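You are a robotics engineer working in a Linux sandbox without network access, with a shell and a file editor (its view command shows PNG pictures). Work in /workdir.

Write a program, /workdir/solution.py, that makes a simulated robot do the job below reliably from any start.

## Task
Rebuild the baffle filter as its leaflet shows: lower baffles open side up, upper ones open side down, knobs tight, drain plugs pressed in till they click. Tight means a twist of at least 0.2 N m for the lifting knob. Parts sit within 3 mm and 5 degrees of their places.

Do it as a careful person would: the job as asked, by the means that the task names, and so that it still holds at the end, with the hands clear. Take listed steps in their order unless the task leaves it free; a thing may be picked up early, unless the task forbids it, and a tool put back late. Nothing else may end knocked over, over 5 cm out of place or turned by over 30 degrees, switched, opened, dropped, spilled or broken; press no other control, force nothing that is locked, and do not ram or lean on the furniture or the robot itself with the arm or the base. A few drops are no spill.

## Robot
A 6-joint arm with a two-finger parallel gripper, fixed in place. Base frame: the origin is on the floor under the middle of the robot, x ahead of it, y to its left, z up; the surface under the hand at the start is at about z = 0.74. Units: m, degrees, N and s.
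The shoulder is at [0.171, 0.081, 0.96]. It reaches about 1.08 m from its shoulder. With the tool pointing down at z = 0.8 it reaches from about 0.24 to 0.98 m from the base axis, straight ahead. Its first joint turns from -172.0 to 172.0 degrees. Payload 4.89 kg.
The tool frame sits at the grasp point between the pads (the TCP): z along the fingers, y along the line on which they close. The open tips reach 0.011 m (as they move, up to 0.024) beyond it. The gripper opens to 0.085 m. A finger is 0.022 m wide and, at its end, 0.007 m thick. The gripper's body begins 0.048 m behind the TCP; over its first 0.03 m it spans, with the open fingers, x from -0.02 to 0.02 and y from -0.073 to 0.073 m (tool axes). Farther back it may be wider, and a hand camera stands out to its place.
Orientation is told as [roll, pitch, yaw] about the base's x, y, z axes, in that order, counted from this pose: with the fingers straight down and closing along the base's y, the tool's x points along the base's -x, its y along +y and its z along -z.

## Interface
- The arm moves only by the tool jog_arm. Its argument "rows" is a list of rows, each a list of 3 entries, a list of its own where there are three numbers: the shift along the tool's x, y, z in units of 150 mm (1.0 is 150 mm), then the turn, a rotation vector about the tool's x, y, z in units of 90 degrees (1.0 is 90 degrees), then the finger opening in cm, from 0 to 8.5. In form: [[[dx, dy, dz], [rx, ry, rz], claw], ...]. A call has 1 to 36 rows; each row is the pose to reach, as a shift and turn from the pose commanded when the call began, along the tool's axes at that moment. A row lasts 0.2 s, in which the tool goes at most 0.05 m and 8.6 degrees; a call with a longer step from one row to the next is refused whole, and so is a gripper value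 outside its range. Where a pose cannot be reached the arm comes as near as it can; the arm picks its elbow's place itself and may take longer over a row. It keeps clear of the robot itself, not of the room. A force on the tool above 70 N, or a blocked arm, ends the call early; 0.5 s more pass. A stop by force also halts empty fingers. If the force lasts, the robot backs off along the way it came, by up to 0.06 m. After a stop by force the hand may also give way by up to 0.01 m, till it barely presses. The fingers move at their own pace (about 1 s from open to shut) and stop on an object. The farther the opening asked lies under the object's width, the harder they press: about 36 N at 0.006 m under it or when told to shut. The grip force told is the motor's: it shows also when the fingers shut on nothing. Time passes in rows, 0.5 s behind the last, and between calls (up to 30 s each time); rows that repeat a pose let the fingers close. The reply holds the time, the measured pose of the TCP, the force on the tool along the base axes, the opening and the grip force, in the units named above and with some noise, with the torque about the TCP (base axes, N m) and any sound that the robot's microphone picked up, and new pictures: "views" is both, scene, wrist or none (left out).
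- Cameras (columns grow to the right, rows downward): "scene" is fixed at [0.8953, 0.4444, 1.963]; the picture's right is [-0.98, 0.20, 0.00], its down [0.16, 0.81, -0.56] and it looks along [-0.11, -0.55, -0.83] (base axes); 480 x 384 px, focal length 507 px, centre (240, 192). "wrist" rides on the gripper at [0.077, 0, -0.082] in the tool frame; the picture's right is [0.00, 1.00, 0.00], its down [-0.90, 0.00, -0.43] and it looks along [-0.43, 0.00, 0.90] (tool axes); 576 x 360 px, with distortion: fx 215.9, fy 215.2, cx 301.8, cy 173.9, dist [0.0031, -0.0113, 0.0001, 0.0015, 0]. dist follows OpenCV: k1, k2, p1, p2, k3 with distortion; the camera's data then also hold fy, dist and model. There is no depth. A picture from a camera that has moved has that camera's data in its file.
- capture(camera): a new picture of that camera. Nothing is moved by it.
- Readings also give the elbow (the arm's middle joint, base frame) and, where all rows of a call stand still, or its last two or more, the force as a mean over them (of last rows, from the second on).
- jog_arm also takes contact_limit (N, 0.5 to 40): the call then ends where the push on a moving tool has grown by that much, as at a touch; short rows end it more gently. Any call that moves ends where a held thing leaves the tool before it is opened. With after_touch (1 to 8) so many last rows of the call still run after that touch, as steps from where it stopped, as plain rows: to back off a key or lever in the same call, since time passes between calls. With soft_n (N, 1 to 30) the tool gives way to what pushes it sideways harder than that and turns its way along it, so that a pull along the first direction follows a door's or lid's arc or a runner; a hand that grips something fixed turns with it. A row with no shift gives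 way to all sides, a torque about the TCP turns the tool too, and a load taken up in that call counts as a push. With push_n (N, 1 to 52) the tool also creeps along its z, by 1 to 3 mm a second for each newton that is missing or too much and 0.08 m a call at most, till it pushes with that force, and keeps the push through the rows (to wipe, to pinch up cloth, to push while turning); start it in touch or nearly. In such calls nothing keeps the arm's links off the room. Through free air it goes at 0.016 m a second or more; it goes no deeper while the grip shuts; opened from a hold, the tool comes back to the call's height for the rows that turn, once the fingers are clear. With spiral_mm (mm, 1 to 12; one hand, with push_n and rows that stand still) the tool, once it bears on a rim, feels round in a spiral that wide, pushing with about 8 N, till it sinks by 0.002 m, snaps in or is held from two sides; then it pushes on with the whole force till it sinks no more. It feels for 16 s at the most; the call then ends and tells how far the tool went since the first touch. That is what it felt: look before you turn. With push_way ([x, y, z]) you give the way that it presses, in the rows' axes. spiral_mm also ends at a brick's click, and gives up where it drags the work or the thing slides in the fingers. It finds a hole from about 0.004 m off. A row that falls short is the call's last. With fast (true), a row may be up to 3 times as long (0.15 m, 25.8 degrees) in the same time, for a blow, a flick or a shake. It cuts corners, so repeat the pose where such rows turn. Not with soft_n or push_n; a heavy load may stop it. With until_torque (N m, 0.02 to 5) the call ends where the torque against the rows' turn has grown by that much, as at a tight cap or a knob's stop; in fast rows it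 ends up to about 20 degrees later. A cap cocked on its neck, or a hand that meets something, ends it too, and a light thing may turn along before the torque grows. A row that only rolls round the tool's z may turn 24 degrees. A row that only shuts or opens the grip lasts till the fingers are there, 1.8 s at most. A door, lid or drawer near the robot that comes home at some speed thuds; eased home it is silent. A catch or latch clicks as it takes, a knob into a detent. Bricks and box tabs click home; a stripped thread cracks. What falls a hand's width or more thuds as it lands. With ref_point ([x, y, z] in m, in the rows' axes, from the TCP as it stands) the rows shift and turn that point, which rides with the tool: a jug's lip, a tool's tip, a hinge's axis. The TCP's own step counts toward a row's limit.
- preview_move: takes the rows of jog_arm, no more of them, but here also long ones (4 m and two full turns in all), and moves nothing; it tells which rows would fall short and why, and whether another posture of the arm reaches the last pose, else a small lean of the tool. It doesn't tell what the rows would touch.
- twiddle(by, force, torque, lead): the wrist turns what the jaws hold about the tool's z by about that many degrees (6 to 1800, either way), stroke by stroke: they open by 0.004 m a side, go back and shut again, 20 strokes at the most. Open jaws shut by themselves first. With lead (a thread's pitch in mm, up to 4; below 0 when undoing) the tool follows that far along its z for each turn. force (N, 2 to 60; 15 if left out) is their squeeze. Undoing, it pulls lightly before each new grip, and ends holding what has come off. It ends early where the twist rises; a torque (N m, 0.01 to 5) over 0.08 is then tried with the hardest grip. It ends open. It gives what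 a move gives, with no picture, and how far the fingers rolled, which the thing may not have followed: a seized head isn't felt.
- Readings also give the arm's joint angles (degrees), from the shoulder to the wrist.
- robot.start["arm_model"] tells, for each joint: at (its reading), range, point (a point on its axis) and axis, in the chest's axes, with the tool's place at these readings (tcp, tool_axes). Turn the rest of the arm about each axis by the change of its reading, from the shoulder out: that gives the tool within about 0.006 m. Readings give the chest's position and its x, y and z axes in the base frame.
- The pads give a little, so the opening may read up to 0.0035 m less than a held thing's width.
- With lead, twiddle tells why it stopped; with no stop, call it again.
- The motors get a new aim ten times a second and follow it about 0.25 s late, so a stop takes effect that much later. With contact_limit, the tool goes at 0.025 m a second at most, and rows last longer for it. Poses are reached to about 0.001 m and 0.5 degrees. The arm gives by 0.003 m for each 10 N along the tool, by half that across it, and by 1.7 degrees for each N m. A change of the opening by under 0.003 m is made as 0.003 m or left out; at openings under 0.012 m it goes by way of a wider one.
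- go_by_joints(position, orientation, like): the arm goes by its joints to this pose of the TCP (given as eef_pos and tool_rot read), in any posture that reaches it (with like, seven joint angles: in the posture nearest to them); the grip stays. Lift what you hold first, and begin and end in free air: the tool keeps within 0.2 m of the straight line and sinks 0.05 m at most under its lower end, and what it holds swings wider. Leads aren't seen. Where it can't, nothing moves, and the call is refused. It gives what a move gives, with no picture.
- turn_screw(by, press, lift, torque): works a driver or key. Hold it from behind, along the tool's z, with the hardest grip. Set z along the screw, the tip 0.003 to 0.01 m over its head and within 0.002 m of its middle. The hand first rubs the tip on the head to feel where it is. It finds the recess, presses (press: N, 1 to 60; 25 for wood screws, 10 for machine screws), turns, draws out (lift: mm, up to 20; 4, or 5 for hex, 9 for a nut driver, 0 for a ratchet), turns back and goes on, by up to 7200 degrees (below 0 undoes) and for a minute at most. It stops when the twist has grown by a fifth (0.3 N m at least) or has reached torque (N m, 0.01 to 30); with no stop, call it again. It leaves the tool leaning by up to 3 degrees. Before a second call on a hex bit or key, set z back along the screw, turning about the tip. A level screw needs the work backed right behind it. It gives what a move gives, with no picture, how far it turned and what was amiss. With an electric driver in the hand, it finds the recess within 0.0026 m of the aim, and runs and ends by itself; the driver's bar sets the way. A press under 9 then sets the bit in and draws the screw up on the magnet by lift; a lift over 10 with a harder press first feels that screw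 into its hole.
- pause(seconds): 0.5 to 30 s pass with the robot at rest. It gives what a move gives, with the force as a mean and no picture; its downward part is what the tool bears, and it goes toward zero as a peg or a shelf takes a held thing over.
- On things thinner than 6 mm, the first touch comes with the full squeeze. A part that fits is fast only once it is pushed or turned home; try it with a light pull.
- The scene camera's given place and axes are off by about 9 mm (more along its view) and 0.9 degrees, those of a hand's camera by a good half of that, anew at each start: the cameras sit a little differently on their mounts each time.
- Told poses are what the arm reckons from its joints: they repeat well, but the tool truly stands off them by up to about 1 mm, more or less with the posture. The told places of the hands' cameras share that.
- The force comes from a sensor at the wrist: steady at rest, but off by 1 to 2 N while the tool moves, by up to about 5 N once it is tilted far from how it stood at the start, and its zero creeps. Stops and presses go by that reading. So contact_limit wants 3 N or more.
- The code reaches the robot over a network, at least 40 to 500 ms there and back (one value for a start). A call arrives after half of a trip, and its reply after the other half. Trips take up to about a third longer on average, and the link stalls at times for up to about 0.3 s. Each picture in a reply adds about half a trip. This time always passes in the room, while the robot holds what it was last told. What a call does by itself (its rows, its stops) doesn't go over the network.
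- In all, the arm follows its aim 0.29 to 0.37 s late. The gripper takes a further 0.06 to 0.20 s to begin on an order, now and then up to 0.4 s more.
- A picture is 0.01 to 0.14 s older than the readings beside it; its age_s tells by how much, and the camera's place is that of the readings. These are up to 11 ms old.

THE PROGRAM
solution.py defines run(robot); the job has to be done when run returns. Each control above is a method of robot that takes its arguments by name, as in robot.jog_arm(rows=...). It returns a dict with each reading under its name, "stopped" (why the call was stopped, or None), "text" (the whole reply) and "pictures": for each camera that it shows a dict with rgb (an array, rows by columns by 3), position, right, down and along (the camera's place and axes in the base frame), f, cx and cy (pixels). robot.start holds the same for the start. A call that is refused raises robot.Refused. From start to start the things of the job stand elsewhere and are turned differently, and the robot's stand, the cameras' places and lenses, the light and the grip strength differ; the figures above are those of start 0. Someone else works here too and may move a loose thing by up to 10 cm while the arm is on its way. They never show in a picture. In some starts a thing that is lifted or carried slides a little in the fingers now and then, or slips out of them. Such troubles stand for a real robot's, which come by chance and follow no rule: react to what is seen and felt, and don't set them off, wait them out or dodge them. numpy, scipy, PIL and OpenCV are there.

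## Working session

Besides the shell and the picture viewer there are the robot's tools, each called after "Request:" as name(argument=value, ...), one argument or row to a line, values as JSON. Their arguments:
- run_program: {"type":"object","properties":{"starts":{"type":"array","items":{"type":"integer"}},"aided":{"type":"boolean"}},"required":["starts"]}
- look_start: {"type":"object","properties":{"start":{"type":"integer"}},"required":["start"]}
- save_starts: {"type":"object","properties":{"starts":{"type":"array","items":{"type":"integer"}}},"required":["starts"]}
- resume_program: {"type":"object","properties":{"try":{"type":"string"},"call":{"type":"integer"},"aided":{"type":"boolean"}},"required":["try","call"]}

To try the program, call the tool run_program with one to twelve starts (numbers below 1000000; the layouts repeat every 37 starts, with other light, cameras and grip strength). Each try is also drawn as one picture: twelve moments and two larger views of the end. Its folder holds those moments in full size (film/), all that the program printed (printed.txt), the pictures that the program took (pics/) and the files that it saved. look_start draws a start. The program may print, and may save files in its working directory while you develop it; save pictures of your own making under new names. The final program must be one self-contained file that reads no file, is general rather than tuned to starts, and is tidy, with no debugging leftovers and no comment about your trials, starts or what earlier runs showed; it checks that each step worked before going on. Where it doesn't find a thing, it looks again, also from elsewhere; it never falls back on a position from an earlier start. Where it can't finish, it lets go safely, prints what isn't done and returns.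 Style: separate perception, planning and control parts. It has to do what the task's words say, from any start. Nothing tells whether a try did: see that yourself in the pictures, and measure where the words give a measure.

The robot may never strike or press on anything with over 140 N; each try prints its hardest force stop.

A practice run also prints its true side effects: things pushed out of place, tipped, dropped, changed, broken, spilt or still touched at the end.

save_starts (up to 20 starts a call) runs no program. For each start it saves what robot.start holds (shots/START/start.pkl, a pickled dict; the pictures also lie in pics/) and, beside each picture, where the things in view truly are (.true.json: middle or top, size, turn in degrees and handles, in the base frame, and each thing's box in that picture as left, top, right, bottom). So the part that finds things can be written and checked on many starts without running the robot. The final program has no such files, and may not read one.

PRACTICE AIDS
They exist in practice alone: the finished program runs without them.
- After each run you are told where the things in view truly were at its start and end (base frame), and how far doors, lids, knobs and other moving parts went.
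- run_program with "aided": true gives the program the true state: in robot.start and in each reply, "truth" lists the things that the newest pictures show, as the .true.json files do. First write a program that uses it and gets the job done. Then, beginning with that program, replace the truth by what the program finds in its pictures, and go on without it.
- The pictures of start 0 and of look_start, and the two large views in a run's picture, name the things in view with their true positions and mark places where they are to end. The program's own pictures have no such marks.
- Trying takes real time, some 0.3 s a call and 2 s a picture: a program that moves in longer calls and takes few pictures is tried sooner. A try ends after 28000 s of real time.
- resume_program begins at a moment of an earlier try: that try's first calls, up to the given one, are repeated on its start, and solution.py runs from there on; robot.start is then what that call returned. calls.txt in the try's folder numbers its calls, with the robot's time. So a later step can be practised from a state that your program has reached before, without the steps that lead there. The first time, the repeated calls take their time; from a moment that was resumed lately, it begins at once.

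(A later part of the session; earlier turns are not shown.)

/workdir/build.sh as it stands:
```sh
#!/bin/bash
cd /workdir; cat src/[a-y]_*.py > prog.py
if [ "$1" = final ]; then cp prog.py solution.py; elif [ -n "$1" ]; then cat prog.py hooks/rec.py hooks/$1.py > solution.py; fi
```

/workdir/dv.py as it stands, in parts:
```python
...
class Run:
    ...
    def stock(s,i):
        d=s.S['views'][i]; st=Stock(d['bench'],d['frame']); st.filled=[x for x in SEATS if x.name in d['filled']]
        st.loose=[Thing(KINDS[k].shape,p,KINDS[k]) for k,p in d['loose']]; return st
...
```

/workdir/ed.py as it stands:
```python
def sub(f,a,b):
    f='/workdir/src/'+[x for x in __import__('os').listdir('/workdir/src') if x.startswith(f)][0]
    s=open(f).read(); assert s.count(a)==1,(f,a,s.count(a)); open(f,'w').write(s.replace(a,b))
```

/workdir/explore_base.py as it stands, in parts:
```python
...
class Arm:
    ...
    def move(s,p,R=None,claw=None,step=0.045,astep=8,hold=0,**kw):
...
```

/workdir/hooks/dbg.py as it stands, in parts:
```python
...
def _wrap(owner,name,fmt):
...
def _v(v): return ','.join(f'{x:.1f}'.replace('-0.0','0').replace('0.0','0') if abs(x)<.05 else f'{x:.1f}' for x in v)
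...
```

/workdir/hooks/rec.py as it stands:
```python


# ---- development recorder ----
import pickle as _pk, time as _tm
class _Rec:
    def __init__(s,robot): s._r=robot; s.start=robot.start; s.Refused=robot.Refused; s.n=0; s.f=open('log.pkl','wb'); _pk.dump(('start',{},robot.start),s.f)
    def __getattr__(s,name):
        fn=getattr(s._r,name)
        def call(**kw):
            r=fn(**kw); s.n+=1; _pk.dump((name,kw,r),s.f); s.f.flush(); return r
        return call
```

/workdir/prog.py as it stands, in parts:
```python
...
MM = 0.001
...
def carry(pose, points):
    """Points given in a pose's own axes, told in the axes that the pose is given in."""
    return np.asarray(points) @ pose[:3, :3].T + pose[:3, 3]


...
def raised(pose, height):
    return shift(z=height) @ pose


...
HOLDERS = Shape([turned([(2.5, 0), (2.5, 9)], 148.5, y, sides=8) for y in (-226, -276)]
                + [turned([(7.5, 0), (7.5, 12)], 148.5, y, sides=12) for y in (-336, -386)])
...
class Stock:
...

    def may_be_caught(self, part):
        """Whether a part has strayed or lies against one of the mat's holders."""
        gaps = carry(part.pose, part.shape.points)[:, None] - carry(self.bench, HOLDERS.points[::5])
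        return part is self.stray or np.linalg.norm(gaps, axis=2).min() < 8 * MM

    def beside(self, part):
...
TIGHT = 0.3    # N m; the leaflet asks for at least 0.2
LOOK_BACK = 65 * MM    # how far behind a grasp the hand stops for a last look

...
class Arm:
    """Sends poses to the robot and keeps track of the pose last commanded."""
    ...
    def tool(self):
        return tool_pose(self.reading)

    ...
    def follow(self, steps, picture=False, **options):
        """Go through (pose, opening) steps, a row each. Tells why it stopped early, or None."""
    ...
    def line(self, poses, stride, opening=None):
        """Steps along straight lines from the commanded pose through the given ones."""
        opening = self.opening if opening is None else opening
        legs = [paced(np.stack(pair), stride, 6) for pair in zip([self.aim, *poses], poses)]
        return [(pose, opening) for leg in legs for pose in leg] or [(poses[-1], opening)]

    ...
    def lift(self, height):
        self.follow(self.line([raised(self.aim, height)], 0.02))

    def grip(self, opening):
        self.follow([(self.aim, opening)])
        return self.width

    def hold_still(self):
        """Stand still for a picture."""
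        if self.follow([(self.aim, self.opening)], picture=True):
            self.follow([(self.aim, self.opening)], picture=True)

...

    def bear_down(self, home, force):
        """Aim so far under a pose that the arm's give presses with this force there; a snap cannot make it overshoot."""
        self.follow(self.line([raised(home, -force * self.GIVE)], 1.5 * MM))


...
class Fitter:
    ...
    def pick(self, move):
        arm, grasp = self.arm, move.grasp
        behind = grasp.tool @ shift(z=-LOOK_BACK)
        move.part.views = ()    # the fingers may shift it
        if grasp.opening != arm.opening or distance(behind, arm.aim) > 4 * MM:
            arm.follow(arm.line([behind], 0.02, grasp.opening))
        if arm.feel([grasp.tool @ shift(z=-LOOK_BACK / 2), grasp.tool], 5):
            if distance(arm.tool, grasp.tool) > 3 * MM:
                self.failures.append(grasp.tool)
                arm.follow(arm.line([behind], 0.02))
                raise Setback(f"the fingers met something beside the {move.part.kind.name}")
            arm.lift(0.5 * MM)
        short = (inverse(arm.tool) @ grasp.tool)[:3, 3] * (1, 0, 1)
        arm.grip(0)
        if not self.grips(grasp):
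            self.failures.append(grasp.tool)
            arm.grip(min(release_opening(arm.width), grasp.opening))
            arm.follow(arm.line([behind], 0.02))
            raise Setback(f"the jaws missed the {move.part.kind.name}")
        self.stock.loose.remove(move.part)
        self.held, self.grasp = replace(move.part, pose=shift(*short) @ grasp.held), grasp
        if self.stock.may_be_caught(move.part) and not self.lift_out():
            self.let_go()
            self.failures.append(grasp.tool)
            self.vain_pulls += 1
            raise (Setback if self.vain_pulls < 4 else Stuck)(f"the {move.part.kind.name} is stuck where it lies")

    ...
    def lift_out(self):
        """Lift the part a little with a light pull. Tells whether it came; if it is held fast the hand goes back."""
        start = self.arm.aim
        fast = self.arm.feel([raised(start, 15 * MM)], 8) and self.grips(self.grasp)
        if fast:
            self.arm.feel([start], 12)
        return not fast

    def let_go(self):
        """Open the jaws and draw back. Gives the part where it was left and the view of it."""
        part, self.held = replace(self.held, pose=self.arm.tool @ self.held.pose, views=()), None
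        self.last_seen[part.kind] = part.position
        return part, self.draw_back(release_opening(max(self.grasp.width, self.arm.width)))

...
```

View /workdir/runs/044_start321/film.png

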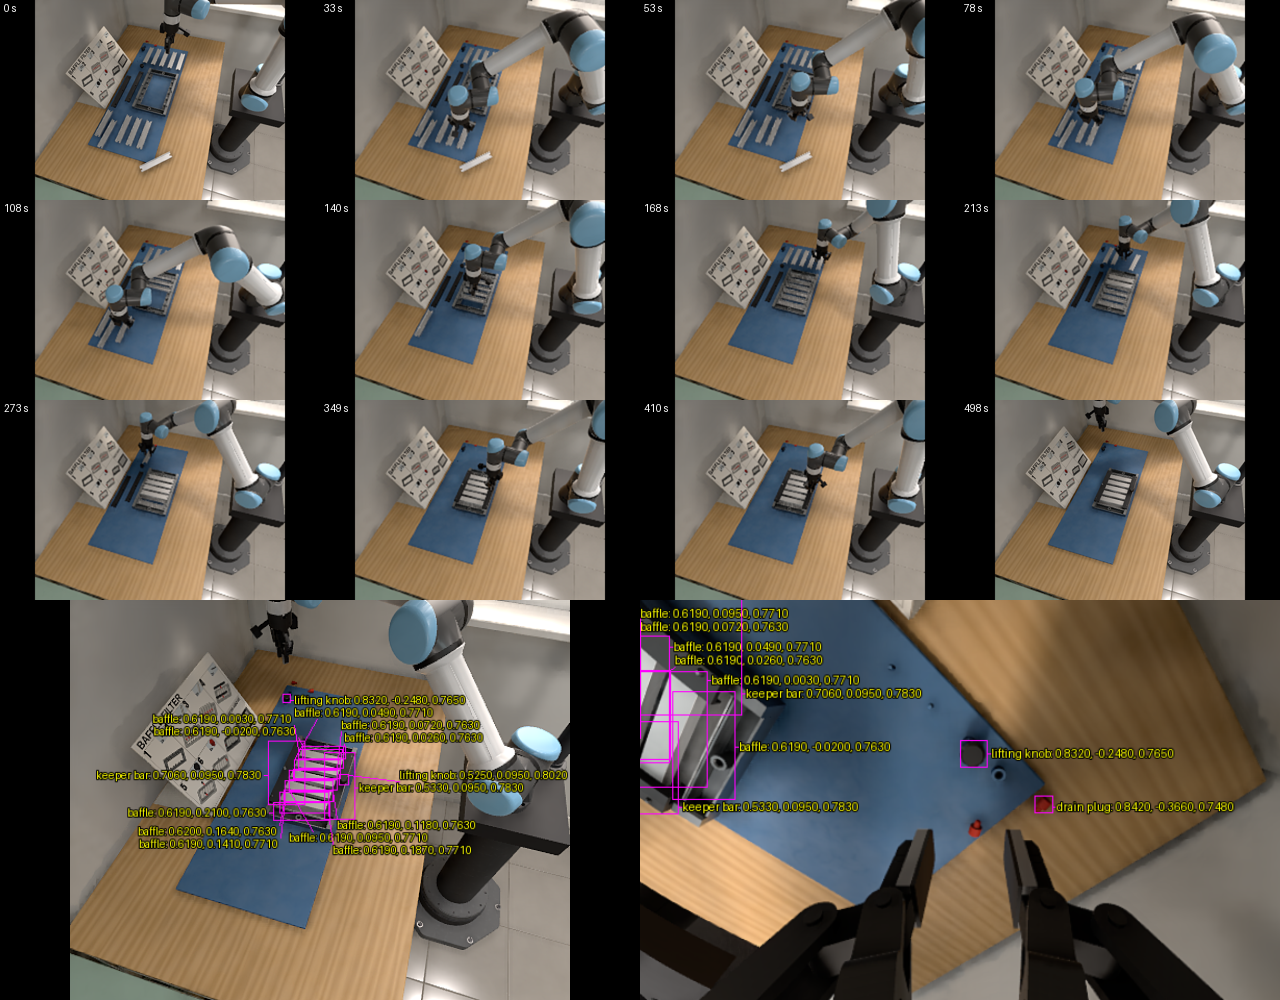

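```bash
cd /workdir; for r in 022_start173 023_start173 024_start173 025_start210; do echo "== $r"; tail -45 runs/$r/printed.txt | cut -c1-200; done; echo; cat hooks/x1.py; cat mkresume.py; cat hooks/res.py
```

```text
== 022_start173
upper baffle 1: the fingers met something beside the baffle
knob 2: stopped in row 5: the held thing left the tool; the commanded pose is now the measured one
knob 2: the knob is not in the jaws as it was
knob 2: the knob is not as it was seen
knob 2: the knob is not as it was seen
knob 2: the knob is not as it was seen
knob 2: the knob is not as it was seen
knob 2: the knob is not as it was seen
knob 2: the knob is not as it was seen
knob 2: the knob is not as it was seen
Stopped: dev limit.
Not done: knob 2, drain plug 1, drain plug 2.
== 023_start173
start 463.7 [0.8321, -0.2475, 0.788] 0.0278 [-2.5, 0.2, -0.1] [0.02, 0.07, 0.05] 
pull 465.0 [0.8321, -0.2475, 0.788] 0.0278 [-2.8, 1.7, -0.5] [0.01, 0.02, 0.04] stopped in row 3: the force on the tool changed by as much as was aske
back 466.1 [0.8321, -0.2475, 0.788] 0.0278 [-2.7, 1.5, -0.5] [0.03, 0.01, 0.05] 
twist 471.7 [0.8321, -0.2477, 0.794] 0.0278 [-0.7, 0.3, -3.7] [0.02, 0.01, -0.32] 
twist 477.4 [0.8321, -0.2474, 0.7983] 0.0278 [-0.3, 0.0, -3.0] [0.06, 0.11, -0.22] 
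twist 479.8 [0.8341, -0.2486, 0.8062] 0.0 [0.4, -0.7, -0.2] [0.1, 0.05, 0.02] stopped in row 9: the held thing left the tool; the commanded pose is 
False
pull 481.5 [0.8342, -0.2484, 0.8212] 0.0 [0.3, -0.7, -0.4] [0.11, 0.03, 0.01] 
== 024_start173
x6 465.0 [0.8343, -0.2469, 0.7878] 0.0281 [-8.4, 1.2, -2.9] [-0.08, -0.39, 0.11] 
x12 466.2 [0.8369, -0.2474, 0.7877] 0.0289 [-10.5, 1.3, -0.6] [0.03, -0.38, 0.13] 
x-6 467.9 [0.8305, -0.2474, 0.7854] 0.0285 [9.0, -1.7, -8.9] [0.13, 0.33, 0.13] 
x-12 469.2 [0.8282, -0.2476, 0.786] 0.0289 [11.5, -1.1, -8.1] [0.03, 0.48, 0.12] 
x0 470.6 [0.8316, -0.2474, 0.7857] 0.0274 [-2.1, 0.5, -10.4] [-0.14, -0.23, 0.23] 
y6 477.9 [0.832, -0.2502, 0.7881] 0.0278 [-1.6, 2.0, -3.2] [-0.11, -0.04, 0.1] 
y12 479.1 [0.8321, -0.2522, 0.7876] 0.0278 [-3.2, 5.9, -2.9] [-0.04, -0.11, 0.2] 
y-6 480.7 [0.832, -0.2461, 0.7884] 0.0278 [0.2, -4.5, -5.5] [0.12, 0.16, 0.16] 
y-12 482.0 [0.8321, -0.244, 0.7879] 0.0278 [1.1, -7.7, -4.0] [0.05, 0.22, 0.15] 
y0 483.4 [0.8321, -0.248, 0.7886] 0.0278 [-3.0, 1.0, -3.3] [-0.14, -0.02, 0.24] 
z5 490.2 [0.832, -0.2478, 0.7872] 0.0278 [-0.8, -1.5, -0.9] [0.03, 0.07, 0.53] 
z10 491.3 [0.832, -0.2476, 0.7872] 0.0281 [0.0, 0.0, -0.5] [-0.01, 0.02, 0.47] 
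z15 493.4 [0.8321, -0.2475, 0.7873] 0.0281 [0.1, 0.0, 0.0] [0.02, 0.02, 0.38] 
z20 494.5 [0.8321, -0.2476, 0.7874] 0.0278 [0.2, -0.4, -0.4] [0.08, 0.04, 0.3] 
z30 495.7 [0.8322, -0.2476, 0.7876] 0.0263 [-0.2, -0.1, -0.6] [0.03, 0.0, 0.46] 
832, -0.2472, 0.7893]
tool_rot: [0.1, 0.0, 89.4]
force: [0.0, -0.2, -0.5]
mean force: [0.03, -0.08, -0.54]
torque: [0.04, -0.02, 0.0]
gripper_width: 0.0411
grip_force: 0.1
joint angles: [-27.3, 55.0, 0.0, 61.1, 116.0, 90.0, -116.7]
elbow: [0.372, -0.1531, 1.2041]
chest position: [0.0, -0.0002, 0.9601]
chest axes: [[1.0, 0.0, 0.0], [0.0, 1.0, 0.0], [0.0, 0.0, 1.0]]
fingers rolled: -180.0
strokes: 2
== 025_start210
lower baffle 5: stopped in row 4: the held thing left the tool; the commanded pose is now the measured one
knob 2: the knob is stuck where it lies
knob 2: the knob is stuck where it lies
knob 2: the knob is stuck where it lies
knob 2: the knob is stuck where it lies
knob 2: the knob is stuck where it lies
knob 2: the knob is stuck where it lies
knob 2: the knob is stuck where it lies
knob 2: the knob is stuck where it lies
knob 2: the knob is stuck where it lies
Stopped: dev limit.
Not done: knob 2, drain plug 1, drain plug 2.


def run(robot):
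    robot=_Rec(robot); arm=Arm(robot); arm.opening=0
    def say(t): r=arm.reading; print(t,r['time_s'],r['eef_pos'],r['gripper_width'],r['force'],r['torque'],(r['stopped'] or '')[:50])
    start=arm.aim; foot=start@shift(z=0.034)
    for axis in 'xy':
        for a in (6,12,-6,-12,0):
            arm.follow(arm.line([raised(foot@spin(axis,a)@shift(z=-0.034),2*MM)],0.02)); say(f'{axis}{a}')
        arm.grip(0.04); arm.follow(arm.line([start],0.02)); arm.hold_still(); arm.grip(0)
    for a in (5,10,15,20,30): arm.follow(arm.line([start@spin('z',a)],0.02)); say(f'z{a}')
    arm.grip(0.04); arm.follow(arm.line([start],0.02)); arm.hold_still()
    r=robot.twiddle(by=-180,force=60,torque=2,lead=-4); print(r['text'][-400:])
"""mkresume.py RUN CALL [lost x y z]: builds solution.py that goes on from that call of a replayed run"""
from dv import *
import subprocess
name,call=sys.argv[1],int(sys.argv[2]); R=Run(name); d=R.S['views'][min(k for k in R.S['views'] if k>=call)]; s0=R.L[0][2]
l=lambda a:repr(np.asarray(a).tolist())
pic={k:(v.tolist() if isinstance(v,np.ndarray) else v) for k,v in s0['pictures']['wrist'].items() if k!='rgb'}
start={k:s0[k] for k in ('eef_pos','tool_rot','chest position','arm_model')}
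lost=[float(x) for x in sys.argv[4:7]]
open('hooks/res.py','w').write(open('hooks/dbg.py').read()+f'''
_S0={start!r}; _S0['pictures']={{'wrist':{{**{pic!r},'rgb':np.zeros((360,576,3),np.uint8)}}}}
def run(robot):
    _R[0]=robot=_Rec(robot); K={{k.name:k for k in (BAFFLE,BAR,KNOB,PLUG)}}
    sc=Scout.__new__(Scout); sc.robot,sc.arm,sc.eyes=robot,Arm(robot),defaultdict(list)
    sc.camera,sc.kinematics=WristCamera(_S0),Kinematics(_S0); sc.camera.mount=np.array({l(d['mount'])}); sc.camera.calibrated=True
    st=sc.stock=Stock(np.array({l(d['bench'])}),np.array({l(d['frame'])})); st.filled=[x for x in SEATS if x.name in {d['filled']!r}]
    st.loose=[Thing(K[k].shape,np.array(p),K[k]) for k,p in {[(k,p.tolist()) for k,p in d['loose']]!r}]
    f=Fitter(sc); todo=[x for x in SEATS if not st.holds(x)]
    try:
        if {lost!r}:
            f.last_seen[todo[0].kind]=np.array({lost!r}); f.counted=st.count(todo[0].kind)+1; f.regroup(todo[0],None)
        for seat in todo[:_SEATS[0]]: f.fill(seat); print('done',seat.name)
    except (Stuck,Setback,Interrupted) as e: print('stuck',e)
    sc.arm.lift(0.08)
_SEATS=[{os.environ.get('N',20)}]
''')
subprocess.run(['./build.sh','res'])

# ---- development tracing ----
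_run=run; _T=open('trace.txt','w'); _R=[None]
def _say(*a): print(f"{_R[0].n}/{_A[0].reading['time_s']:.0f}" if _A[0] else '',*a,file=_T,flush=True)
_A=[None]
def _wrap(owner,name,fmt):
    g=globals(); fn=getattr(owner,name) if owner else g[name]
    def w(*a,**k):
        try: r=fn(*a,**k)
        except Exception as e: _say(name,'RAISED',type(e).__name__,str(e)[:150]); raise
        try:
            t=fmt(r,*a,**k)
            if t is not None: _say(name,t)
        except Exception as e: _say(name,'fmt',repr(e))
        return r
    if owner: setattr(owner,name,w)
    else: g[name]=w
def _mm(v): return np.round(np.asarray(v)*1000,1).tolist()
def _v(v): return ','.join(f'{x:.1f}'.replace('-0.0','0').replace('0.0','0') if abs(x)<.05 else f'{x:.1f}' for x in v)
def _d(a,b,axes=np.eye(3)):
    s=step_between(a,b); return f"d {_v(s[:3]@axes*1000)} r {_v(np.degrees(s[3:]@axes))}"
def _p(p): return f"{p.kind.name[:6]}{np.round(p.position*1000).astype(int).tolist()}/{angle_between(p.pose[:3,2],UP):.0f}"
_ai=Arm.__init__
def _init(s,r): _ai(s,r); _A[0]=s
Arm.__init__=_init
_wrap(Scout,'survey',lambda r,s:' '.join(map(_p,s.stock.loose))+f" frame {_mm(s.stock.frame.position)} {heading(s.stock.frame.pose):.2f} in bench {_mm(carry(inverse(s.stock.bench),s.stock.frame.position))}")
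_wrap(Scout,'search',lambda r,s,seat,near:' '.join(map(_p,s.stock.loose)))
_wrap(Fitter,'approach',lambda m,s,mv,seat:f"{seat.name} {_p(m.part)} {'STAGE ' if m.seat is None else ''}lean {angle_between(m.grasp.tool[:3,2],-UP):.0f}>{angle_between(m.tool[:3,2],-UP):.0f} w{m.grasp.width*1000:.0f}+{(m.grasp.opening-m.grasp.width)*1000:.0f} cost {m.cost:.1f}")
_wrap(Fitter,'pick',lambda r,s,m:f"w {s.arm.width*1000:.1f} {_d(m.grasp.held,s.held.pose)}")
_wrap(None,'measure_held',lambda r,v,k,h:f"{_d(h,r[0])} s{r[1]:.2f}")
_ms=mean_support; _S=[]
def mean_support(*a,**k): r=_ms(*a,**k); _S.append(r); return r
_tf=Stock.track_frame
def _track(s,*a):
    b=s.frame.pose; r=_tf(s,*a); _say('frame',r,_d(b,s.frame.pose),np.round(_S[-2:],2)); return r
Stock.track_frame=_track
_lk=likeness; _L=[None]
def likeness(v,p,*b): r=_lk(v,p,*b); _L[0]=(r,p); return r
_wrap(Stock,'shows_seated',lambda r,s,v,seat,h=0:f"{r} {_d(raised(s.frame.pose@seat.poses[0],h),_L[0][1].pose,s.frame.pose[:3,:3])} e{_L[0][0].edges:.2f} c{_L[0][0].colour:.2f}")
_wrap(Arm,'feel',lambda r,s,poses,f:f"{r} left {_v((poses[-1][:3,3]-s.tool[:3,3])*1000)} F {_v(s.reading['force'])}")
_wrap(Arm,'press',lambda r,s,*f,**k:f"{f} {k} {r} {(s.reading['stopped'] or '')[17:80]} z {s.tool[2,3]*1000:.1f}")
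_tw=Arm.twist; _TQ=[]
def _twist(s,d): r=_tw(s,d); _TQ.append(f"{r:.2f}"+('' if d else '*')); return r
Arm.twist=_twist
def _tq(r,s,l): t=' '.join(_TQ); _TQ.clear(); return f"{r} {t}"
_wrap(Fitter,'tighten',_tq)
_wrap(Stock,'find_stray',lambda r,s,k,v,near:f"near {_mm(near)} "+(_p(s.stray) if s.stray in s.loose else 'none'))
_wrap(Scout,'inspect',lambda r,s,seat,*a:' '.join(_p(p) for p in s.stock.loose if p.kind is seat.kind))
_wrap(Fitter,"lower",lambda r,s,seat,t,f:f"{r} {_v((s.arm.tool-t)[:3,3]*1000)}")
_wrap(Fitter,'press_home',lambda r,s,seat:f"{r}")
_wrap(Arm,'wind',lambda r,s,to,op,*a,**k:(f"{s.roll:.0f}/{to:.0f} {(r or '')[:40]}" if r else None))
_wrap(Arm,'jog',lambda r,s,rows,**k:(f"heard {r['heard']}" if r.get('heard') else (r['stopped'][:120] if r['stopped'] and ('left' in r['stopped'] or not {'contact_limit','until_torque','push_n'}&set(k)) else None)))
for _n in ('place','set_down','free_hand','insert','screw_on'): _wrap(Fitter,_n,lambda r,*a:None)
_fh=Fitter.free_hand; _N=[0]; _LIM=[9]
def _free(s):
    _N[0]+=1
    if _N[0]>_LIM[0]: raise Stuck('dev limit')
    return _fh(s)
Fitter.free_hand=_free
def run(robot):
    _R[0]=robot=_Rec(robot)
    _run(robot); _say('end')
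_wrap(Arm,'bear_down',lambda r,s,h,f:f"{f} h {(s.tool[2,3]-h[2,3])*1000:.1f} F {_v(s.reading['force'])} {(s.reading['stopped'] or '')[:80]}")

_S0={'eef_pos': [0.3276, -0.5541, 1.0731], 'tool_rot': [0.0, 0.0, 0.0], 'chest position': [-0.0, 0.0001, 0.9602], 'arm_model': {'at': [-76.82, 15.36, 0.0, 82.7, 98.05, 89.97, -76.8], 'range': [[-170.0, 170.0], [-95.0, 112.0], [0.0, 0.0], [2.0, 164.0], [-66.0, 273.0], [-170.0, 170.0], [-175.0, 175.0]], 'point': [[0.06, 0.0, 0.0], [0.1944, 0.0315, 0.0], [0.1944, 0.0315, 0.0], [0.0925, -0.108, 0.4098], [0.181, -0.4859, 0.3548], [0.3047, -0.4569, 0.3548], [0.3275, -0.5543, 0.2548]], 'axis': [[0.0, 0.0, 1.0], [0.9736, 0.2281, 0.0], [0.0, 0.0, 0.0], [0.9736, 0.2281, 0.0], [-0.9736, -0.2281, 0.0], [-0.2281, 0.9736, 0.0001], [0.0005, 0.0003, -1.0]], 'slides': [False, False, False, False, False, False, False], 'tcp': [0.3276, -0.5542, 0.1128], 'tool_axes': [[-1.0, 0.0003, -0.0005], [0.0003, 1.0, 0.0003], [0.0005, 0.0003, -1.0]]}}; _S0['pictures']={'wrist':{**{'position': [0.2517, -0.5547, 1.155], 'right': [0.0013, 1.0, -0.0002], 'down': [0.9031, -0.0011, 0.4295], 'along': [0.4295, -0.0008, -0.9031], 'f': 215.9, 'cx': 301.8, 'cy': 173.9, 'fy': 215.2, 'dist': [0.0031, -0.0113, 0.0001, 0.0015, 0.0], 'model': 'radial', 'age_s': 0.116},'rgb':np.zeros((360,576,3),np.uint8)}}
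def run(robot):
    _R[0]=robot=_Rec(robot); K={k.name:k for k in (BAFFLE,BAR,KNOB,PLUG)}
    sc=Scout.__new__(Scout); sc.robot,sc.arm,sc.eyes=robot,Arm(robot),defaultdict(list)
    sc.camera,sc.kinematics=WristCamera(_S0),Kinematics(_S0); sc.camera.mount=np.array([[0.00029521676472067177, -0.9055869797592241, -0.42416050610309086, 0.07500541511097945], [0.9999946384845806, -0.0011159568692792432, 0.0030785779767674324, -0.0038886590346503954], [-0.0032612649623966973, -0.42415914080782724, 0.9055817949914918, -0.08608766281755671], [0.0, 0.0, 0.0, 1.0]]); sc.camera.calibrated=True
    st=sc.stock=Stock(np.array([[0.7082177329895029, 0.705994080027209, -4.0567775079537884e-05, 0.7269161267561801], [-0.7059940807804006, 0.7082177294426613, -7.487402474138903e-05, -0.38166149058313964], [-2.412980065986052e-05, 8.166772113873087e-05, 0.9999999963740686, 0.7499501620591807], [0.0, 0.0, 0.0, 1.0]]),np.array([[0.7062762922724065, -0.7079362958444368, 0.0, 0.6814485292770678], [0.7079362958444368, 0.7062762922724065, 0.0, -0.33515256939970267], [0.0, 0.0, 0.9999999999999999, 0.7499740718696041], [0.0, 0.0, 0.0, 1.0]])); st.filled=[x for x in SEATS if x.name in ['lower baffle 1', 'lower baffle 2', 'lower baffle 3', 'lower baffle 4', 'lower baffle 5']]
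    st.loose=[Thing(K[k].shape,np.array(p),K[k]) for k,p in [('keeper bar', [[-0.7067187401758641, 0.7074946091873207, -1.59724349829942e-05, 0.8315664435413217], [-0.7074946092768266, -0.7067187402667523, -6.557561080950497e-08, -0.4853381054090924], [-1.1334413521316156e-05, 1.1254068134435447e-05, 0.9999999998724384, 0.7553302281361919], [0.0, 0.0, 0.0, 1.0]]), ('keeper bar', [[0.7060852447866504, -0.708126842857092, -3.898491074157318e-05, 0.787217690916281], [0.7081268437380359, 0.7060852448076249, 1.5574453982255018e-05, -0.4411881408839145], [1.6497981317089804e-05, -3.8603153949318215e-05, 0.9999999991188063, 0.7553379215707589], [0.0, 0.0, 0.0, 1.0]]), ('knob', [[0.8830589696697572, -0.4692248433117167, 0.005907834195529913, 0.6736977408072171], [0.4692235220473355, 0.8830778093348264, 0.0016938175517405604, -0.6455746209477898], [-0.006011858554616029, 0.0012763539868496634, 0.9999811140602703, 0.7682064360606561], [0.0, 0.0, 0.0, 1.0]]), ('baffle', [[0.7064483764696932, 0.7077645733790423, -7.274374667890528e-06, 0.5370536268358739], [0.7077645731427142, -0.706448376445018, -2.0550174011960546e-05, -0.6149810111288427], [-1.968365531622437e-05, 9.369092385219498e-06, -0.9999999997623868, 0.7569671204288343], [0.0, 0.0, 0.0, 1.0]]), ('baffle', [[0.7055607500548244, 0.7086494384133105, -3.7663960597115864e-05, 0.49496905038235284], [0.708649438295611, -0.7055607509308471, -1.868728147411543e-05, -0.5729053156473257], [-3.9816943844034247e-05, -1.3505532187771659e-05, -0.999999999116106, 0.756983777951], [0.0, 0.0, 0.0, 1.0]]), ('baffle', [[0.7076773446439024, 0.7065357497805189, -0.00010079600651248, 0.40992848679397953], [0.7065357562258544, -0.7076773432461073, 5.504989943345698e-05, -0.487821503641446], [-3.243632812700942e-05, -0.00011017354933982384, -0.9999999934048365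, 0.756979056361719], [0.0, 0.0, 0.0, 1.0]]), ('baffle', [[0.7061125700564297, 0.7080995958083357, 2.8711946837981693e-05, 0.5798837293112808], [0.7080995958570008, -0.7061125673701125, -6.744731055889656e-05, -0.6577325736363276], [-2.748554684915245e-05, 6.79563117543791e-05, -0.9999999973132422, 0.7569741953182068], [0.0, 0.0, 0.0, 1.0]]), ('baffle', [[0.7084036762523892, 0.705807500346375, -6.266499990026462e-05, 0.4522482114589366], [0.7058075026658422, -0.7084036762099689, 2.6698469389278698e-05, -0.5302476233545919], [-2.5548136356323798e-05, -6.31427209498379e-05, -0.9999999976801442, 0.7569774217457581], [0.0, 0.0, 0.0, 1.0]]), ('knob', [[0.9758767942428294, -0.21829991551158912, 0.003103118749070484, 0.6372632878912209], [0.21831687941932293, 0.9758525225018705, -0.007042335361638438, -0.682240298073198], [-0.0014908450444533268, 0.007549914858463299, 0.9999703876448967, 0.7678385890499316], [0.0, 0.0, 0.0, 1.0]]), ('baffle', [[0.4114041862193671, -0.9114530124133448, -4.151891478153277e-05, 1.09327409822299], [0.9114530133403195, 0.41140418607566, 1.2340002901249464e-05, -0.26329916525831604], [5.833722524909631e-06, -4.2919268839774044e-05, 0.999999999061952, 0.7569527477824839], [0.0, 0.0, 0.0, 1.0]]), ('drain plug', [[4.950658706781198e-05, -0.8593728783441005, 0.5113494436446306, 0.4762404257564957], [0.0008212343884627711, 0.5113493067766792, 0.859372568815813, -0.70251260959182], [-0.9999996615615308, 0.00037739314474050784, 0.0007310617191864137, 0.757858061489841], [0.0, 0.0, 0.0, 1.0]]), ('drain plug', [[-0.07269186998041058, -0.7328701824308801, 0.6764740850487024, 0.43657690894313433], [0.14673974709270252, 0.6630282009065736, 0.7340715574286758, -0.7095883048774732], [-0.9865005517798356, 0.15262667036373673, 0.05934442544804385, 0.7577418681583992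], [0.0, 0.0, 0.0, 1.0]])]]
    f=Fitter(sc); todo=[x for x in SEATS if not st.holds(x)]
    try:
        if []:
            f.last_seen[todo[0].kind]=np.array([]); f.counted=st.count(todo[0].kind)+1; f.regroup(todo[0],None)
        for seat in todo[:_SEATS[0]]: f.fill(seat); print('done',seat.name)
    except (Stuck,Setback,Interrupted) as e: print('stuck',e)
    sc.arm.lift(0.08)
_SEATS=[1]
```

```bash
cd /workdir; cat > hooks/x2.py <<'EOF'


def run(robot):
    arm=Arm(robot); arm.opening=0
    def say(t,r=None): r=r or arm.reading; print(t,r['time_s'],r['eef_pos'],r['gripper_width'],r['grip_force'],r['force'],r['torque'],(r['stopped'] or '')[:40])
    say('start'); start=arm.aim
    for h in (2,4,6,8,10):
        arm.follow(arm.line([raised(start,h*MM)],1*MM)); say(f'up{h}')
        for _ in range(2): say('  wait',robot.pause(seconds=10))
    arm.grip(0.04); arm.lift(0.06); arm.hold_still()
EOF
./build.sh x2
```

```text
(no output)
```

Request:
resume_program(
  try="044_start321",
  call=164,
)

```text
start 321: the program ran to its end; ended at 552 s after 18 calls; force stops 0; side effects: none; picture: runs/045_start321/film.png
truly, at the start (base frame, m): baffle middle [0.491, 0.519, 0.755], turned 134.0 degrees; baffle middle [0.595, 0.395, 0.757], turned 0.0 degrees; baffle middle [0.655, 0.395, 0.757], turned 0.0 degrees; baffle middle [0.715, 0.395, 0.757], turned 0.0 degrees; baffle middle [0.788, 0.448, 0.757], turned -2.0 degrees; baffle middle [0.835, 0.395, 0.757], turned 0.0 degrees; baffle middle [0.535, -0.205, 0.757], turned 180.0 degrees; baffle middle [0.595, -0.205, 0.757], turned 180.0 degrees; baffle middle [0.655, -0.205, 0.757], turned 180.0 degrees; baffle middle [0.715, -0.205, 0.757], turned 180.0 degrees; baffle middle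 [0.775, -0.205, 0.757], turned 180.0 degrees; keeper bar middle [0.769, 0.095, 0.755], turned -90.0 degrees; keeper bar middle [0.834, 0.155, 0.755], turned -90.0 degrees; lifting knob middle [0.781, -0.08, 0.763], turned -89.0 degrees; lifting knob middle [0.831, -0.248, 0.764], turned -154.0 degrees; drain plug middle [0.842, -0.366, 0.748], turned -80.0 degrees
truly, at the end (base frame, m): baffle middle [0.619, 0.026, 0.763], turned 90.0 degrees; baffle middle [0.62, -0.02, 0.763], turned -90.0 degrees; baffle middle [0.619, 0.072, 0.763], turned -90.0 degrees; baffle middle [0.619, 0.118, 0.763], turned -90.0 degrees; baffle middle [0.62, 0.164, 0.763], turned -90.0 degrees; baffle middle [0.619, 0.21, 0.763], turned -90.0 degrees; baffle middle [0.62, 0.003, 0.771], turned -90.0 degrees; baffle middle [0.619, 0.049, 0.771], turned -90.0 degrees; baffle middle [0.619, 0.095, 0.771], turned -90.0 degrees; baffle middle [0.619, 0.141, 0.771], turned -90.0 degrees; baffle middle [0.619, 0.187, 0.771], turned -90.0 degrees; keeper bar middle [0.534, 0.095, 0.783], turned -90.0 degrees; keeper bar middle [0.706, 0.095, 0.783], turned 90.0 degrees; lifting knob middle [0.525, 0.095, 0.802], turned -98.0 degrees; lifting knob middle [0.832, -0.248, 0.769], turned -154.0 degrees; drain plug middle [0.842, -0.366, 0.748], turned -80.0 degrees
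start 434.8 [0.8318, -0.2483, 0.787] 0.0277 35.9 [-1.6, 0.4, 1.1] [-0.03, -0.06, 0.02] 
up2 436.1 [0.8318, -0.2483, 0.787] 0.0277 35.9 [0.0, 0.0, -3.8] [-0.04, -0.04, 0.02] 
  wait 446.7 [0.8318, -0.2483, 0.7872] 0.0277 35.6 [-0.8, 0.3, -4.2] [-0.02, -0.03, 0.04] 
  wait 457.3 [0.8318, -0.2483, 0.7874] 0.0277 35.8 [-0.9, 0.3, -3.7] [-0.03, -0.06, 0.05] 
up4 458.6 [0.8318, -0.2483, 0.7875] 0.0277 36.0 [-0.5, 0.3, -7.2] [-0.06, -0.04, 0.06] 
  wait 469.2 [0.8319, -0.2485, 0.7879] 0.0277 36.5 [-1.2, 0.4, -7.7] [-0.04, -0.05, 0.08] 
  wait 479.8 [0.8319, -0.2485, 0.7882] 0.0277 35.6 [-1.1, 0.4, -6.7] [-0.06, -0.06, 0.1] 
up6 481.1 [0.8319, -0.2485, 0.7883] 0.0277 36.1 [-0.4, 0.0, -12.9] [-0.03, -0.02, 0.1] 
  wait 491.7 [0.832, -0.2483, 0.7888] 0.0277 35.9 [-1.2, 0.8, -11.8] [-0.07, -0.01, 0.12] 
  wait 502.3 [0.832, -0.2483, 0.7893] 0.0277 35.9 [-1.3, 0.5, -10.6] [-0.04, -0.04, 0.13] 
up8 503.6 [0.8318, -0.2482, 0.7894] 0.0277 35.6 [-1.0, 0.4, -13.2] [-0.04, -0.03, 0.12] 
  wait 514.2 [0.8318, -0.2482, 0.7899] 0.0277 36.4 [-1.4, 0.1, -13.5] [0.02, -0.02, 0.13] 
  wait 524.8 [0.8319, -0.2483, 0.7904] 0.0277 36.0 [-1.3, 0.9, -11.9] [-0.1, -0.03, 0.14] 
up10 526.1 [0.8319, -0.2483, 0.7904] 0.0277 35.5 [-1.4, 0.5, -16.2] [-0.09, -0.07, 0.14] 
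  wait 536.7 [0.832, -0.2485, 0.7912] 0.0277 35.9 [-1.6, 0.3, -15.4] [-0.02, -0.02, 0.15] 
  wait 547.3 [0.8321, -0.2485, 0.7919] 0.0277 36.0 [-1.8, 0.5, -14.1] [-0.04, -0.08, 0.16]
```

```bash
cd /workdir; cat > hooks/x2.py <<'EOF'


def run(robot):
    arm=Arm(robot); arm.opening=0
    def say(t,r=None): r=r or arm.reading; print(t,r['time_s'],r['eef_pos'],r['gripper_width'],r['grip_force'],r['force'],r['torque'],(r['stopped'] or '')[:40])
    say('start'); start=arm.aim; free=arm.reading['force'][2]
    for k in range(45):
        pull=free-arm.reading['force'][2]
        if k>3 and pull<4: break
        up=np.clip((25-pull)*0.3,0,2)*MM
        stop=arm.follow(arm.line([raised(arm.aim,up)],1*MM)+[(raised(arm.aim,up),0)]*20); say(f'{k} aim{(arm.aim[2,3]-start[2,3])*1000:.1f}')
        if stop: break
    arm.lift(0.03); say('lifted'); arm.hold_still()
EOF
./build.sh x2
```

```text
(no output)
```

Request:
resume_program(
  try="044_start321",
  call=164,
)

```text
start 321: the program ran to its end; ended at 553 s after 25 calls; force stops 0; side effects: baffle knob1 is still touched; picture: runs/046_start321/film.png
truly, at the start (base frame, m): baffle middle [0.491, 0.519, 0.755], turned 134.0 degrees; baffle middle [0.595, 0.395, 0.757], turned 0.0 degrees; baffle middle [0.655, 0.395, 0.757], turned 0.0 degrees; baffle middle [0.715, 0.395, 0.757], turned 0.0 degrees; baffle middle [0.788, 0.448, 0.757], turned -2.0 degrees; baffle middle [0.835, 0.395, 0.757], turned 0.0 degrees; baffle middle [0.535, -0.205, 0.757], turned 180.0 degrees; baffle middle [0.595, -0.205, 0.757], turned 180.0 degrees; baffle middle [0.655, -0.205, 0.757], turned 180.0 degrees; baffle middle [0.715, -0.205, 0.757], turned 180.0 degrees; baffle middle [0.775, -0.205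, 0.757], turned 180.0 degrees; keeper bar middle [0.769, 0.095, 0.755], turned -90.0 degrees; keeper bar middle [0.834, 0.155, 0.755], turned -90.0 degrees; lifting knob middle [0.781, -0.08, 0.763], turned -89.0 degrees; lifting knob middle [0.831, -0.248, 0.764], turned -154.0 degrees; drain plug middle [0.842, -0.366, 0.748], turned -80.0 degrees
truly, at the end (base frame, m): baffle middle [0.621, 0.026, 0.763], turned 90.0 degrees; baffle middle [0.621, -0.02, 0.763], turned -90.0 degrees; baffle middle [0.621, 0.072, 0.763], turned -90.0 degrees; baffle middle [0.62, 0.118, 0.763], turned -90.0 degrees; baffle middle [0.621, 0.164, 0.763], turned -90.0 degrees; baffle middle [0.62, 0.21, 0.763], turned -90.0 degrees; baffle middle [0.621, 0.003, 0.771], turned -90.0 degrees; baffle middle [0.621, 0.049, 0.771], turned -90.0 degrees; baffle middle [0.621, 0.095, 0.771], turned -90.0 degrees; baffle middle [0.621, 0.141, 0.771], turned -90.0 degrees; baffle middle [0.62, 0.187, 0.771], turned -90.0 degrees; keeper bar middle [0.535, 0.095, 0.783], turned -90.0 degrees; keeper bar middle [0.707, 0.095, 0.783], turned 90.0 degrees; lifting knob middle [0.527, 0.095, 0.802], turned -98.0 degrees; lifting knob middle [0.832, -0.246, 0.814], turned -161.0 degrees; drain plug middle [0.842, -0.366, 0.748], turned -80.0 degrees
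start 434.8 [0.8318, -0.2483, 0.787] 0.0277 35.9 [-1.6, 0.4, 1.1] [-0.03, -0.06, 0.02] 
0 aim2.0 440.1 [0.8318, -0.2483, 0.7871] 0.0277 35.6 [-1.0, 0.6, -4.5] [-0.07, -0.08, 0.03] 
1 aim4.0 445.5 [0.8318, -0.2483, 0.7873] 0.0277 35.0 [-1.3, 0.5, -10.2] [-0.05, -0.05, 0.04] 
2 aim6.0 450.8 [0.8319, -0.2483, 0.7877] 0.0277 35.2 [-1.5, 0.7, -13.5] [-0.08, -0.04, 0.05] 
3 aim8.0 456.2 [0.832, -0.2483, 0.7881] 0.0277 35.6 [-2.0, 0.6, -18.7] [-0.04, -0.07, 0.06] 
4 aim9.6 461.3 [0.8318, -0.2482, 0.7885] 0.0277 35.9 [-2.0, 0.7, -22.3] [-0.07, -0.01, 0.07] 
5 aim10.0 466.2 [0.8318, -0.2482, 0.7889] 0.0277 36.0 [-1.7, 0.5, -22.3] [-0.05, 0.03, 0.08] 
6 aim10.5 471.2 [0.832, -0.2484, 0.7893] 0.0277 35.9 [-1.6, 0.6, -23.4] [-0.04, 0.01, 0.08] 
7 aim10.7 476.1 [0.832, -0.2484, 0.7897] 0.0277 35.8 [-1.6, 0.6, -22.2] [-0.05, -0.01, 0.09] 
8 aim11.2 481.1 [0.8321, -0.2484, 0.7903] 0.0277 35.8 [-1.6, 0.8, -21.8] [-0.07, 0.03, 0.09] 
9 aim11.8 486.0 [0.8321, -0.2484, 0.7908] 0.0277 35.3 [-1.8, 0.5, -22.4] [-0.04, 0.03, 0.09] 
10 aim12.3 491.0 [0.832, -0.2482, 0.791] 0.0277 35.8 [-1.9, 0.8, -22.0] [-0.08, 0.0, 0.1] 
11 aim12.8 495.9 [0.832, -0.2482, 0.7914] 0.0277 35.9 [-2.2, 0.6, -22.2] [-0.04, -0.02, 0.12] 
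12 aim13.3 500.9 [0.8322, -0.2483, 0.7925] 0.0277 35.4 [-2.4, 0.6, -23.6] [-0.05, -0.05, 0.12] 
13 aim13.4 505.8 [0.8322, -0.2483, 0.7925] 0.0277 35.8 [-1.6, 0.6, -23.4] [-0.05, 0.02, 0.12] 
14 aim13.6 510.8 [0.8322, -0.2483, 0.7929] 0.0277 35.9 [-1.8, 0.3, -22.4] [0.01, -0.03, 0.13] 
15 aim14.0 515.7 [0.8319, -0.2482, 0.7934] 0.0277 35.5 [-1.7, 0.4, -21.3] [0.0, -0.03, 0.12] 
16 aim14.8 520.7 [0.832, -0.2482, 0.7938] 0.0277 36.2 [-2.3, 0.7, -21.6] [-0.06, -0.06, 0.13] 
17 aim15.5 525.6 [0.8322, -0.2483, 0.7941] 0.0277 35.1 [-2.2, 0.6, -22.3] [-0.06, -0.04, 0.14] 
18 aim16.0 530.6 [0.8322, -0.2481, 0.7949] 0.0277 35.6 [-2.5, 0.5, -23.5] [-0.04, -0.07, 0.14] 
19 aim16.1 535.5 [0.8323, -0.2481, 0.795] 0.0277 35.7 [-2.1, 0.8, -23.4] [-0.08, -0.05, 0.16] 
20 aim16.3 540.5 [0.8323, -0.2481, 0.7954] 0.0277 35.7 [-2.1, 1.1, -22.2] [-0.1, -0.07, 0.16] 
21 aim16.8 545.4 [0.8323, -0.2482, 0.7959] 0.0277 36.0 [-2.1, 1.0, -21.1] [-0.06, -0.09, 0.16] 
22 aim17.6 550.4 [0.8318, -0.248, 0.8043] 0.027 35.8 [-0.9, 0.3, 1.1] [-0.05, -0.14, 0.01] 
lifted 551.5 [0.8318, -0.248, 0.8342] 0.027 35.7 [-0.9, 0.4, 0.1] [-0.05, -0.13, -0.01]
```

```bash
cd /workdir; ./build.sh final; md5sum solution.py final_v3.py
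```

```text
ad7245e00107bad76578e3935bc9ac47  solution.py
ad7245e00107bad76578e3935bc9ac47  final_v3.py
```

```bash
cd /workdir; export OMP_NUM_THREADS=1 OPENBLAS_NUM_THREADS=1; cat > e.py <<'EOF'
from ed import sub
sub('d_', '''    def may_be_caught(self, part):
        """Whether a part has strayed or lies against one of the mat's holders."""
        gaps = carry(part.pose, part.shape.points)[:, None] - carry(self.bench, HOLDERS.points[::5])
        return part is self.stray or np.linalg.norm(gaps, axis=2).min() < 8 * MM
''', '''    def at_holder(self, part):
        """Whether a part lies against one of the mat's holders."""
        gaps = carry(part.pose, part.shape.points)[:, None] - carry(self.bench, HOLDERS.points[::5])
        return np.linalg.norm(gaps, axis=2).min() < 8 * MM
''')
sub('h_', '''LOOK_BACK = 65 * MM''', '''STEADY_PULL = 24    # N; for a knob or plug that sits tight on a holder
LOOK_BACK = 65 * MM''')
sub('m_', '''    def bear_down(self, home, force):''', '''    def haul(self, force):
        """Pull upward steadily with this force for as long as what is held yields. Tells whether the hand came free."""
        slack, pull, heights = self.reading["force"][2], 0, []
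        while len(heights) < 12 or heights[-1] - heights[-12] > 1 * MM:
            step = min((force - pull) * self.GIVE / 2, 2 * MM)
            stopped = self.follow([(raised(self.aim, step), self.opening)] * 20)
            pull = slack - self.reading["force"][2]
            heights.append(self.tool[2, 3])
            if stopped or len(heights) > 3 and pull < force / 5:
                return True
        self.follow(self.line([self.tool], 2 * MM))
        return False

    def bear_down(self, home, force):''')
sub('t_', '''        if self.stock.may_be_caught(move.part) and not self.lift_out():
''', '''        if not self.comes_free(move.part):
''')
sub('t_', '''    def let_go(self):''', '''    def comes_free(self, part):
        """A part that may be caught gets a light pull first; one that sits tight on a holder then gets a steady one."""
        if self.stock.at_holder(part):
            return self.lift_out() or part.kind.round and self.arm.haul(STEADY_PULL)
        return part is not self.stock.stray or self.lift_out()

    def let_go(self):''')
EOF
python3 e.py; ./build.sh; python3 tidy.py; cat >> hooks/dbg.py <<'EOF'
_wrap(Arm,'haul',lambda r,s,f:f"{r} z {s.tool[2,3]*1000:.1f} F {_v(s.reading['force'])} w {s.width*1000:.1f}")
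EOF
./build.sh dbg
```

```text
unused [('run', 2296)]
longest 128 4
[]
[(2284, 'print(f"{seat.name}: {setback}")'), (2306, 'print(f"Stopped: {trouble}.")'), (2311, 'print(f"Not done: {\', \'.join(seat.name for seat in to_do)}." if to_do else "The filter is rebuilt.")')]
```

Request:
run_program(
  starts=[321,173,210],
)

```text
start 321: the program ran to its end; ended at 764 s after 267 calls; force stops 0; side effects: none; picture: runs/047_start321/film.png
truly, at the start (base frame, m): baffle middle [0.491, 0.519, 0.755], turned 134.0 degrees; baffle middle [0.595, 0.395, 0.757], turned 0.0 degrees; baffle middle [0.655, 0.395, 0.757], turned 0.0 degrees; baffle middle [0.715, 0.395, 0.757], turned 0.0 degrees; baffle middle [0.788, 0.448, 0.757], turned -2.0 degrees; baffle middle [0.835, 0.395, 0.757], turned 0.0 degrees; baffle middle [0.535, -0.205, 0.757], turned 180.0 degrees; baffle middle [0.595, -0.205, 0.757], turned 180.0 degrees; baffle middle [0.655, -0.205, 0.757], turned 180.0 degrees; baffle middle [0.715, -0.205, 0.757], turned 180.0 degrees; baffle middle [0.775, -0.205, 0.757], turned 180.0 degrees; keeper bar middle [0.769, 0.095, 0.755], turned -90.0 degrees; keeper bar middle [0.834, 0.155, 0.755], turned -90.0 degrees; lifting knob middle [0.781, -0.08, 0.763], turned -89.0 degrees; lifting knob middle [0.831, -0.248, 0.764], turned -154.0 degrees; drain plug middle [0.842, -0.366, 0.748], turned -80.0 degrees
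truly, at the end (base frame, m): baffle middle [0.621, 0.027, 0.763], turned 90.0 degrees; baffle middle [0.621, -0.02, 0.763], turned -90.0 degrees; baffle middle [0.621, 0.073, 0.763], turned -90.0 degrees; baffle middle [0.62, 0.119, 0.763], turned -90.0 degrees; baffle middle [0.62, 0.164, 0.763], turned -90.0 degrees; baffle middle [0.62, 0.21, 0.763], turned -90.0 degrees; baffle middle [0.621, 0.003, 0.771], turned -90.0 degrees; baffle middle [0.621, 0.049, 0.771], turned -90.0 degrees; baffle middle [0.621, 0.095, 0.771], turned -90.0 degrees; baffle middle [0.62, 0.141, 0.771], turned -90.0 degrees; baffle middle [0.62, 0.188, 0.771], turned -90.0 degrees; keeper bar middle [0.535, 0.095, 0.783], turned -90.0 degrees; keeper bar middle [0.707, 0.095, 0.783], turned 90.0 degrees; lifting knob middle [0.526, 0.095, 0.802], turned -107.0 degrees; lifting knob middle [0.714, 0.096, 0.802], turned -161.0 degrees; drain plug middle [0.621, -0.052, 0.774], turned -45.0 degrees
The filter is rebuilt.

start 173: the program ran to its end; ended at 780 s after 264 calls; force stops 0; side effects: none; picture: runs/047_start173/film.png
truly, at the start (base frame, m): baffle middle [0.491, 0.519, 0.755], turned 134.0 degrees; baffle middle [0.595, 0.395, 0.757], turned 0.0 degrees; baffle middle [0.655, 0.395, 0.757], turned 0.0 degrees; baffle middle [0.715, 0.395, 0.757], turned 0.0 degrees; baffle middle [0.788, 0.448, 0.757], turned -2.0 degrees; baffle middle [0.835, 0.395, 0.757], turned 0.0 degrees; baffle middle [0.535, -0.205, 0.757], turned 180.0 degrees; baffle middle [0.595, -0.205, 0.757], turned 180.0 degrees; baffle middle [0.655, -0.205, 0.757], turned 180.0 degrees; baffle middle [0.715, -0.205, 0.757], turned 180.0 degrees; baffle middle [0.775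, -0.205, 0.757], turned 180.0 degrees; keeper bar middle [0.769, 0.095, 0.755], turned -90.0 degrees; keeper bar middle [0.834, 0.155, 0.755], turned -90.0 degrees; lifting knob middle [0.781, -0.08, 0.763], turned -89.0 degrees; lifting knob middle [0.831, -0.248, 0.764], turned -154.0 degrees; drain plug middle [0.842, -0.366, 0.748], turned -80.0 degrees
truly, at the end (base frame, m): baffle middle [0.621, 0.026, 0.763], turned 90.0 degrees; baffle middle [0.621, -0.02, 0.763], turned -89.0 degrees; baffle middle [0.621, 0.072, 0.763], turned -90.0 degrees; baffle middle [0.621, 0.118, 0.763], turned -90.0 degrees; baffle middle [0.621, 0.164, 0.763], turned -90.0 degrees; baffle middle [0.62, 0.21, 0.763], turned -90.0 degrees; baffle middle [0.621, 0.003, 0.771], turned -90.0 degrees; baffle middle [0.621, 0.049, 0.771], turned -90.0 degrees; baffle middle [0.621, 0.095, 0.771], turned -90.0 degrees; baffle middle [0.621, 0.141, 0.771], turned -90.0 degrees; baffle middle [0.62, 0.186, 0.771], turned -90.0 degrees; keeper bar middle [0.535, 0.095, 0.783], turned -90.0 degrees; keeper bar middle [0.707, 0.095, 0.783], turned 90.0 degrees; lifting knob middle [0.527, 0.095, 0.802], turned -101.0 degrees; lifting knob middle [0.715, 0.095, 0.802], turned -150.0 degrees; drain plug middle [0.621, -0.052, 0.774], turned -44.0 degrees
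The filter is rebuilt.

start 210: the program ran to its end; ended at 799 s after 283 calls; force stops 0; side effects: none; picture: runs/047_start210/film.png
truly, at the start (base frame, m): baffle middle [0.49, 0.519, 0.755], turned 134.0 degrees; baffle middle [0.595, 0.395, 0.757], turned 0.0 degrees; baffle middle [0.655, 0.395, 0.757], turned 0.0 degrees; baffle middle [0.715, 0.395, 0.757], turned 0.0 degrees; baffle middle [0.788, 0.448, 0.757], turned -2.0 degrees; baffle middle [0.835, 0.395, 0.757], turned 0.0 degrees; baffle middle [0.535, -0.205, 0.757], turned -180.0 degrees; baffle middle [0.595, -0.205, 0.757], turned -180.0 degrees; baffle middle [0.655, -0.205, 0.757], turned -180.0 degrees; baffle middle [0.715, -0.205, 0.757], turned -180.0 degrees; baffle middle [0.775, -0.205, 0.757], turned -180.0 degrees; keeper bar middle [0.769, 0.095, 0.755], turned -90.0 degrees; keeper bar middle [0.834, 0.155, 0.755], turned -89.0 degrees; lifting knob middle [0.781, -0.08, 0.763], turned -89.0 degrees; lifting knob middle [0.831, -0.248, 0.764], turned -154.0 degrees; drain plug middle [0.842, -0.366, 0.748], turned -80.0 degrees
truly, at the end (base frame, m): baffle middle [0.622, 0.027, 0.763], turned 91.0 degrees; baffle middle [0.622, -0.02, 0.763], turned -89.0 degrees; baffle middle [0.621, 0.073, 0.763], turned -89.0 degrees; baffle middle [0.62, 0.119, 0.763], turned -90.0 degrees; baffle middle [0.621, 0.165, 0.763], turned -89.0 degrees; baffle middle [0.62, 0.211, 0.763], turned -90.0 degrees; baffle middle [0.621, 0.004, 0.771], turned -89.0 degrees; baffle middle [0.621, 0.05, 0.771], turned -90.0 degrees; baffle middle [0.62, 0.096, 0.771], turned -90.0 degrees; baffle middle [0.621, 0.142, 0.771], turned -90.0 degrees; baffle middle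 [0.62, 0.187, 0.771], turned -90.0 degrees; keeper bar middle [0.535, 0.095, 0.783], turned -90.0 degrees; keeper bar middle [0.707, 0.096, 0.783], turned 91.0 degrees; lifting knob middle [0.526, 0.095, 0.802], turned -102.0 degrees; lifting knob middle [0.714, 0.096, 0.802], turned -167.0 degrees; drain plug middle [0.621, -0.052, 0.774], turned -44.0 degrees
lower baffle 6: stopped in row 6: the held thing left the tool; the commanded pose is now the measured one
upper baffle 5: stopped in row 9: the held thing left the tool; the commanded pose is now the measured one
The filter is rebuilt.
```

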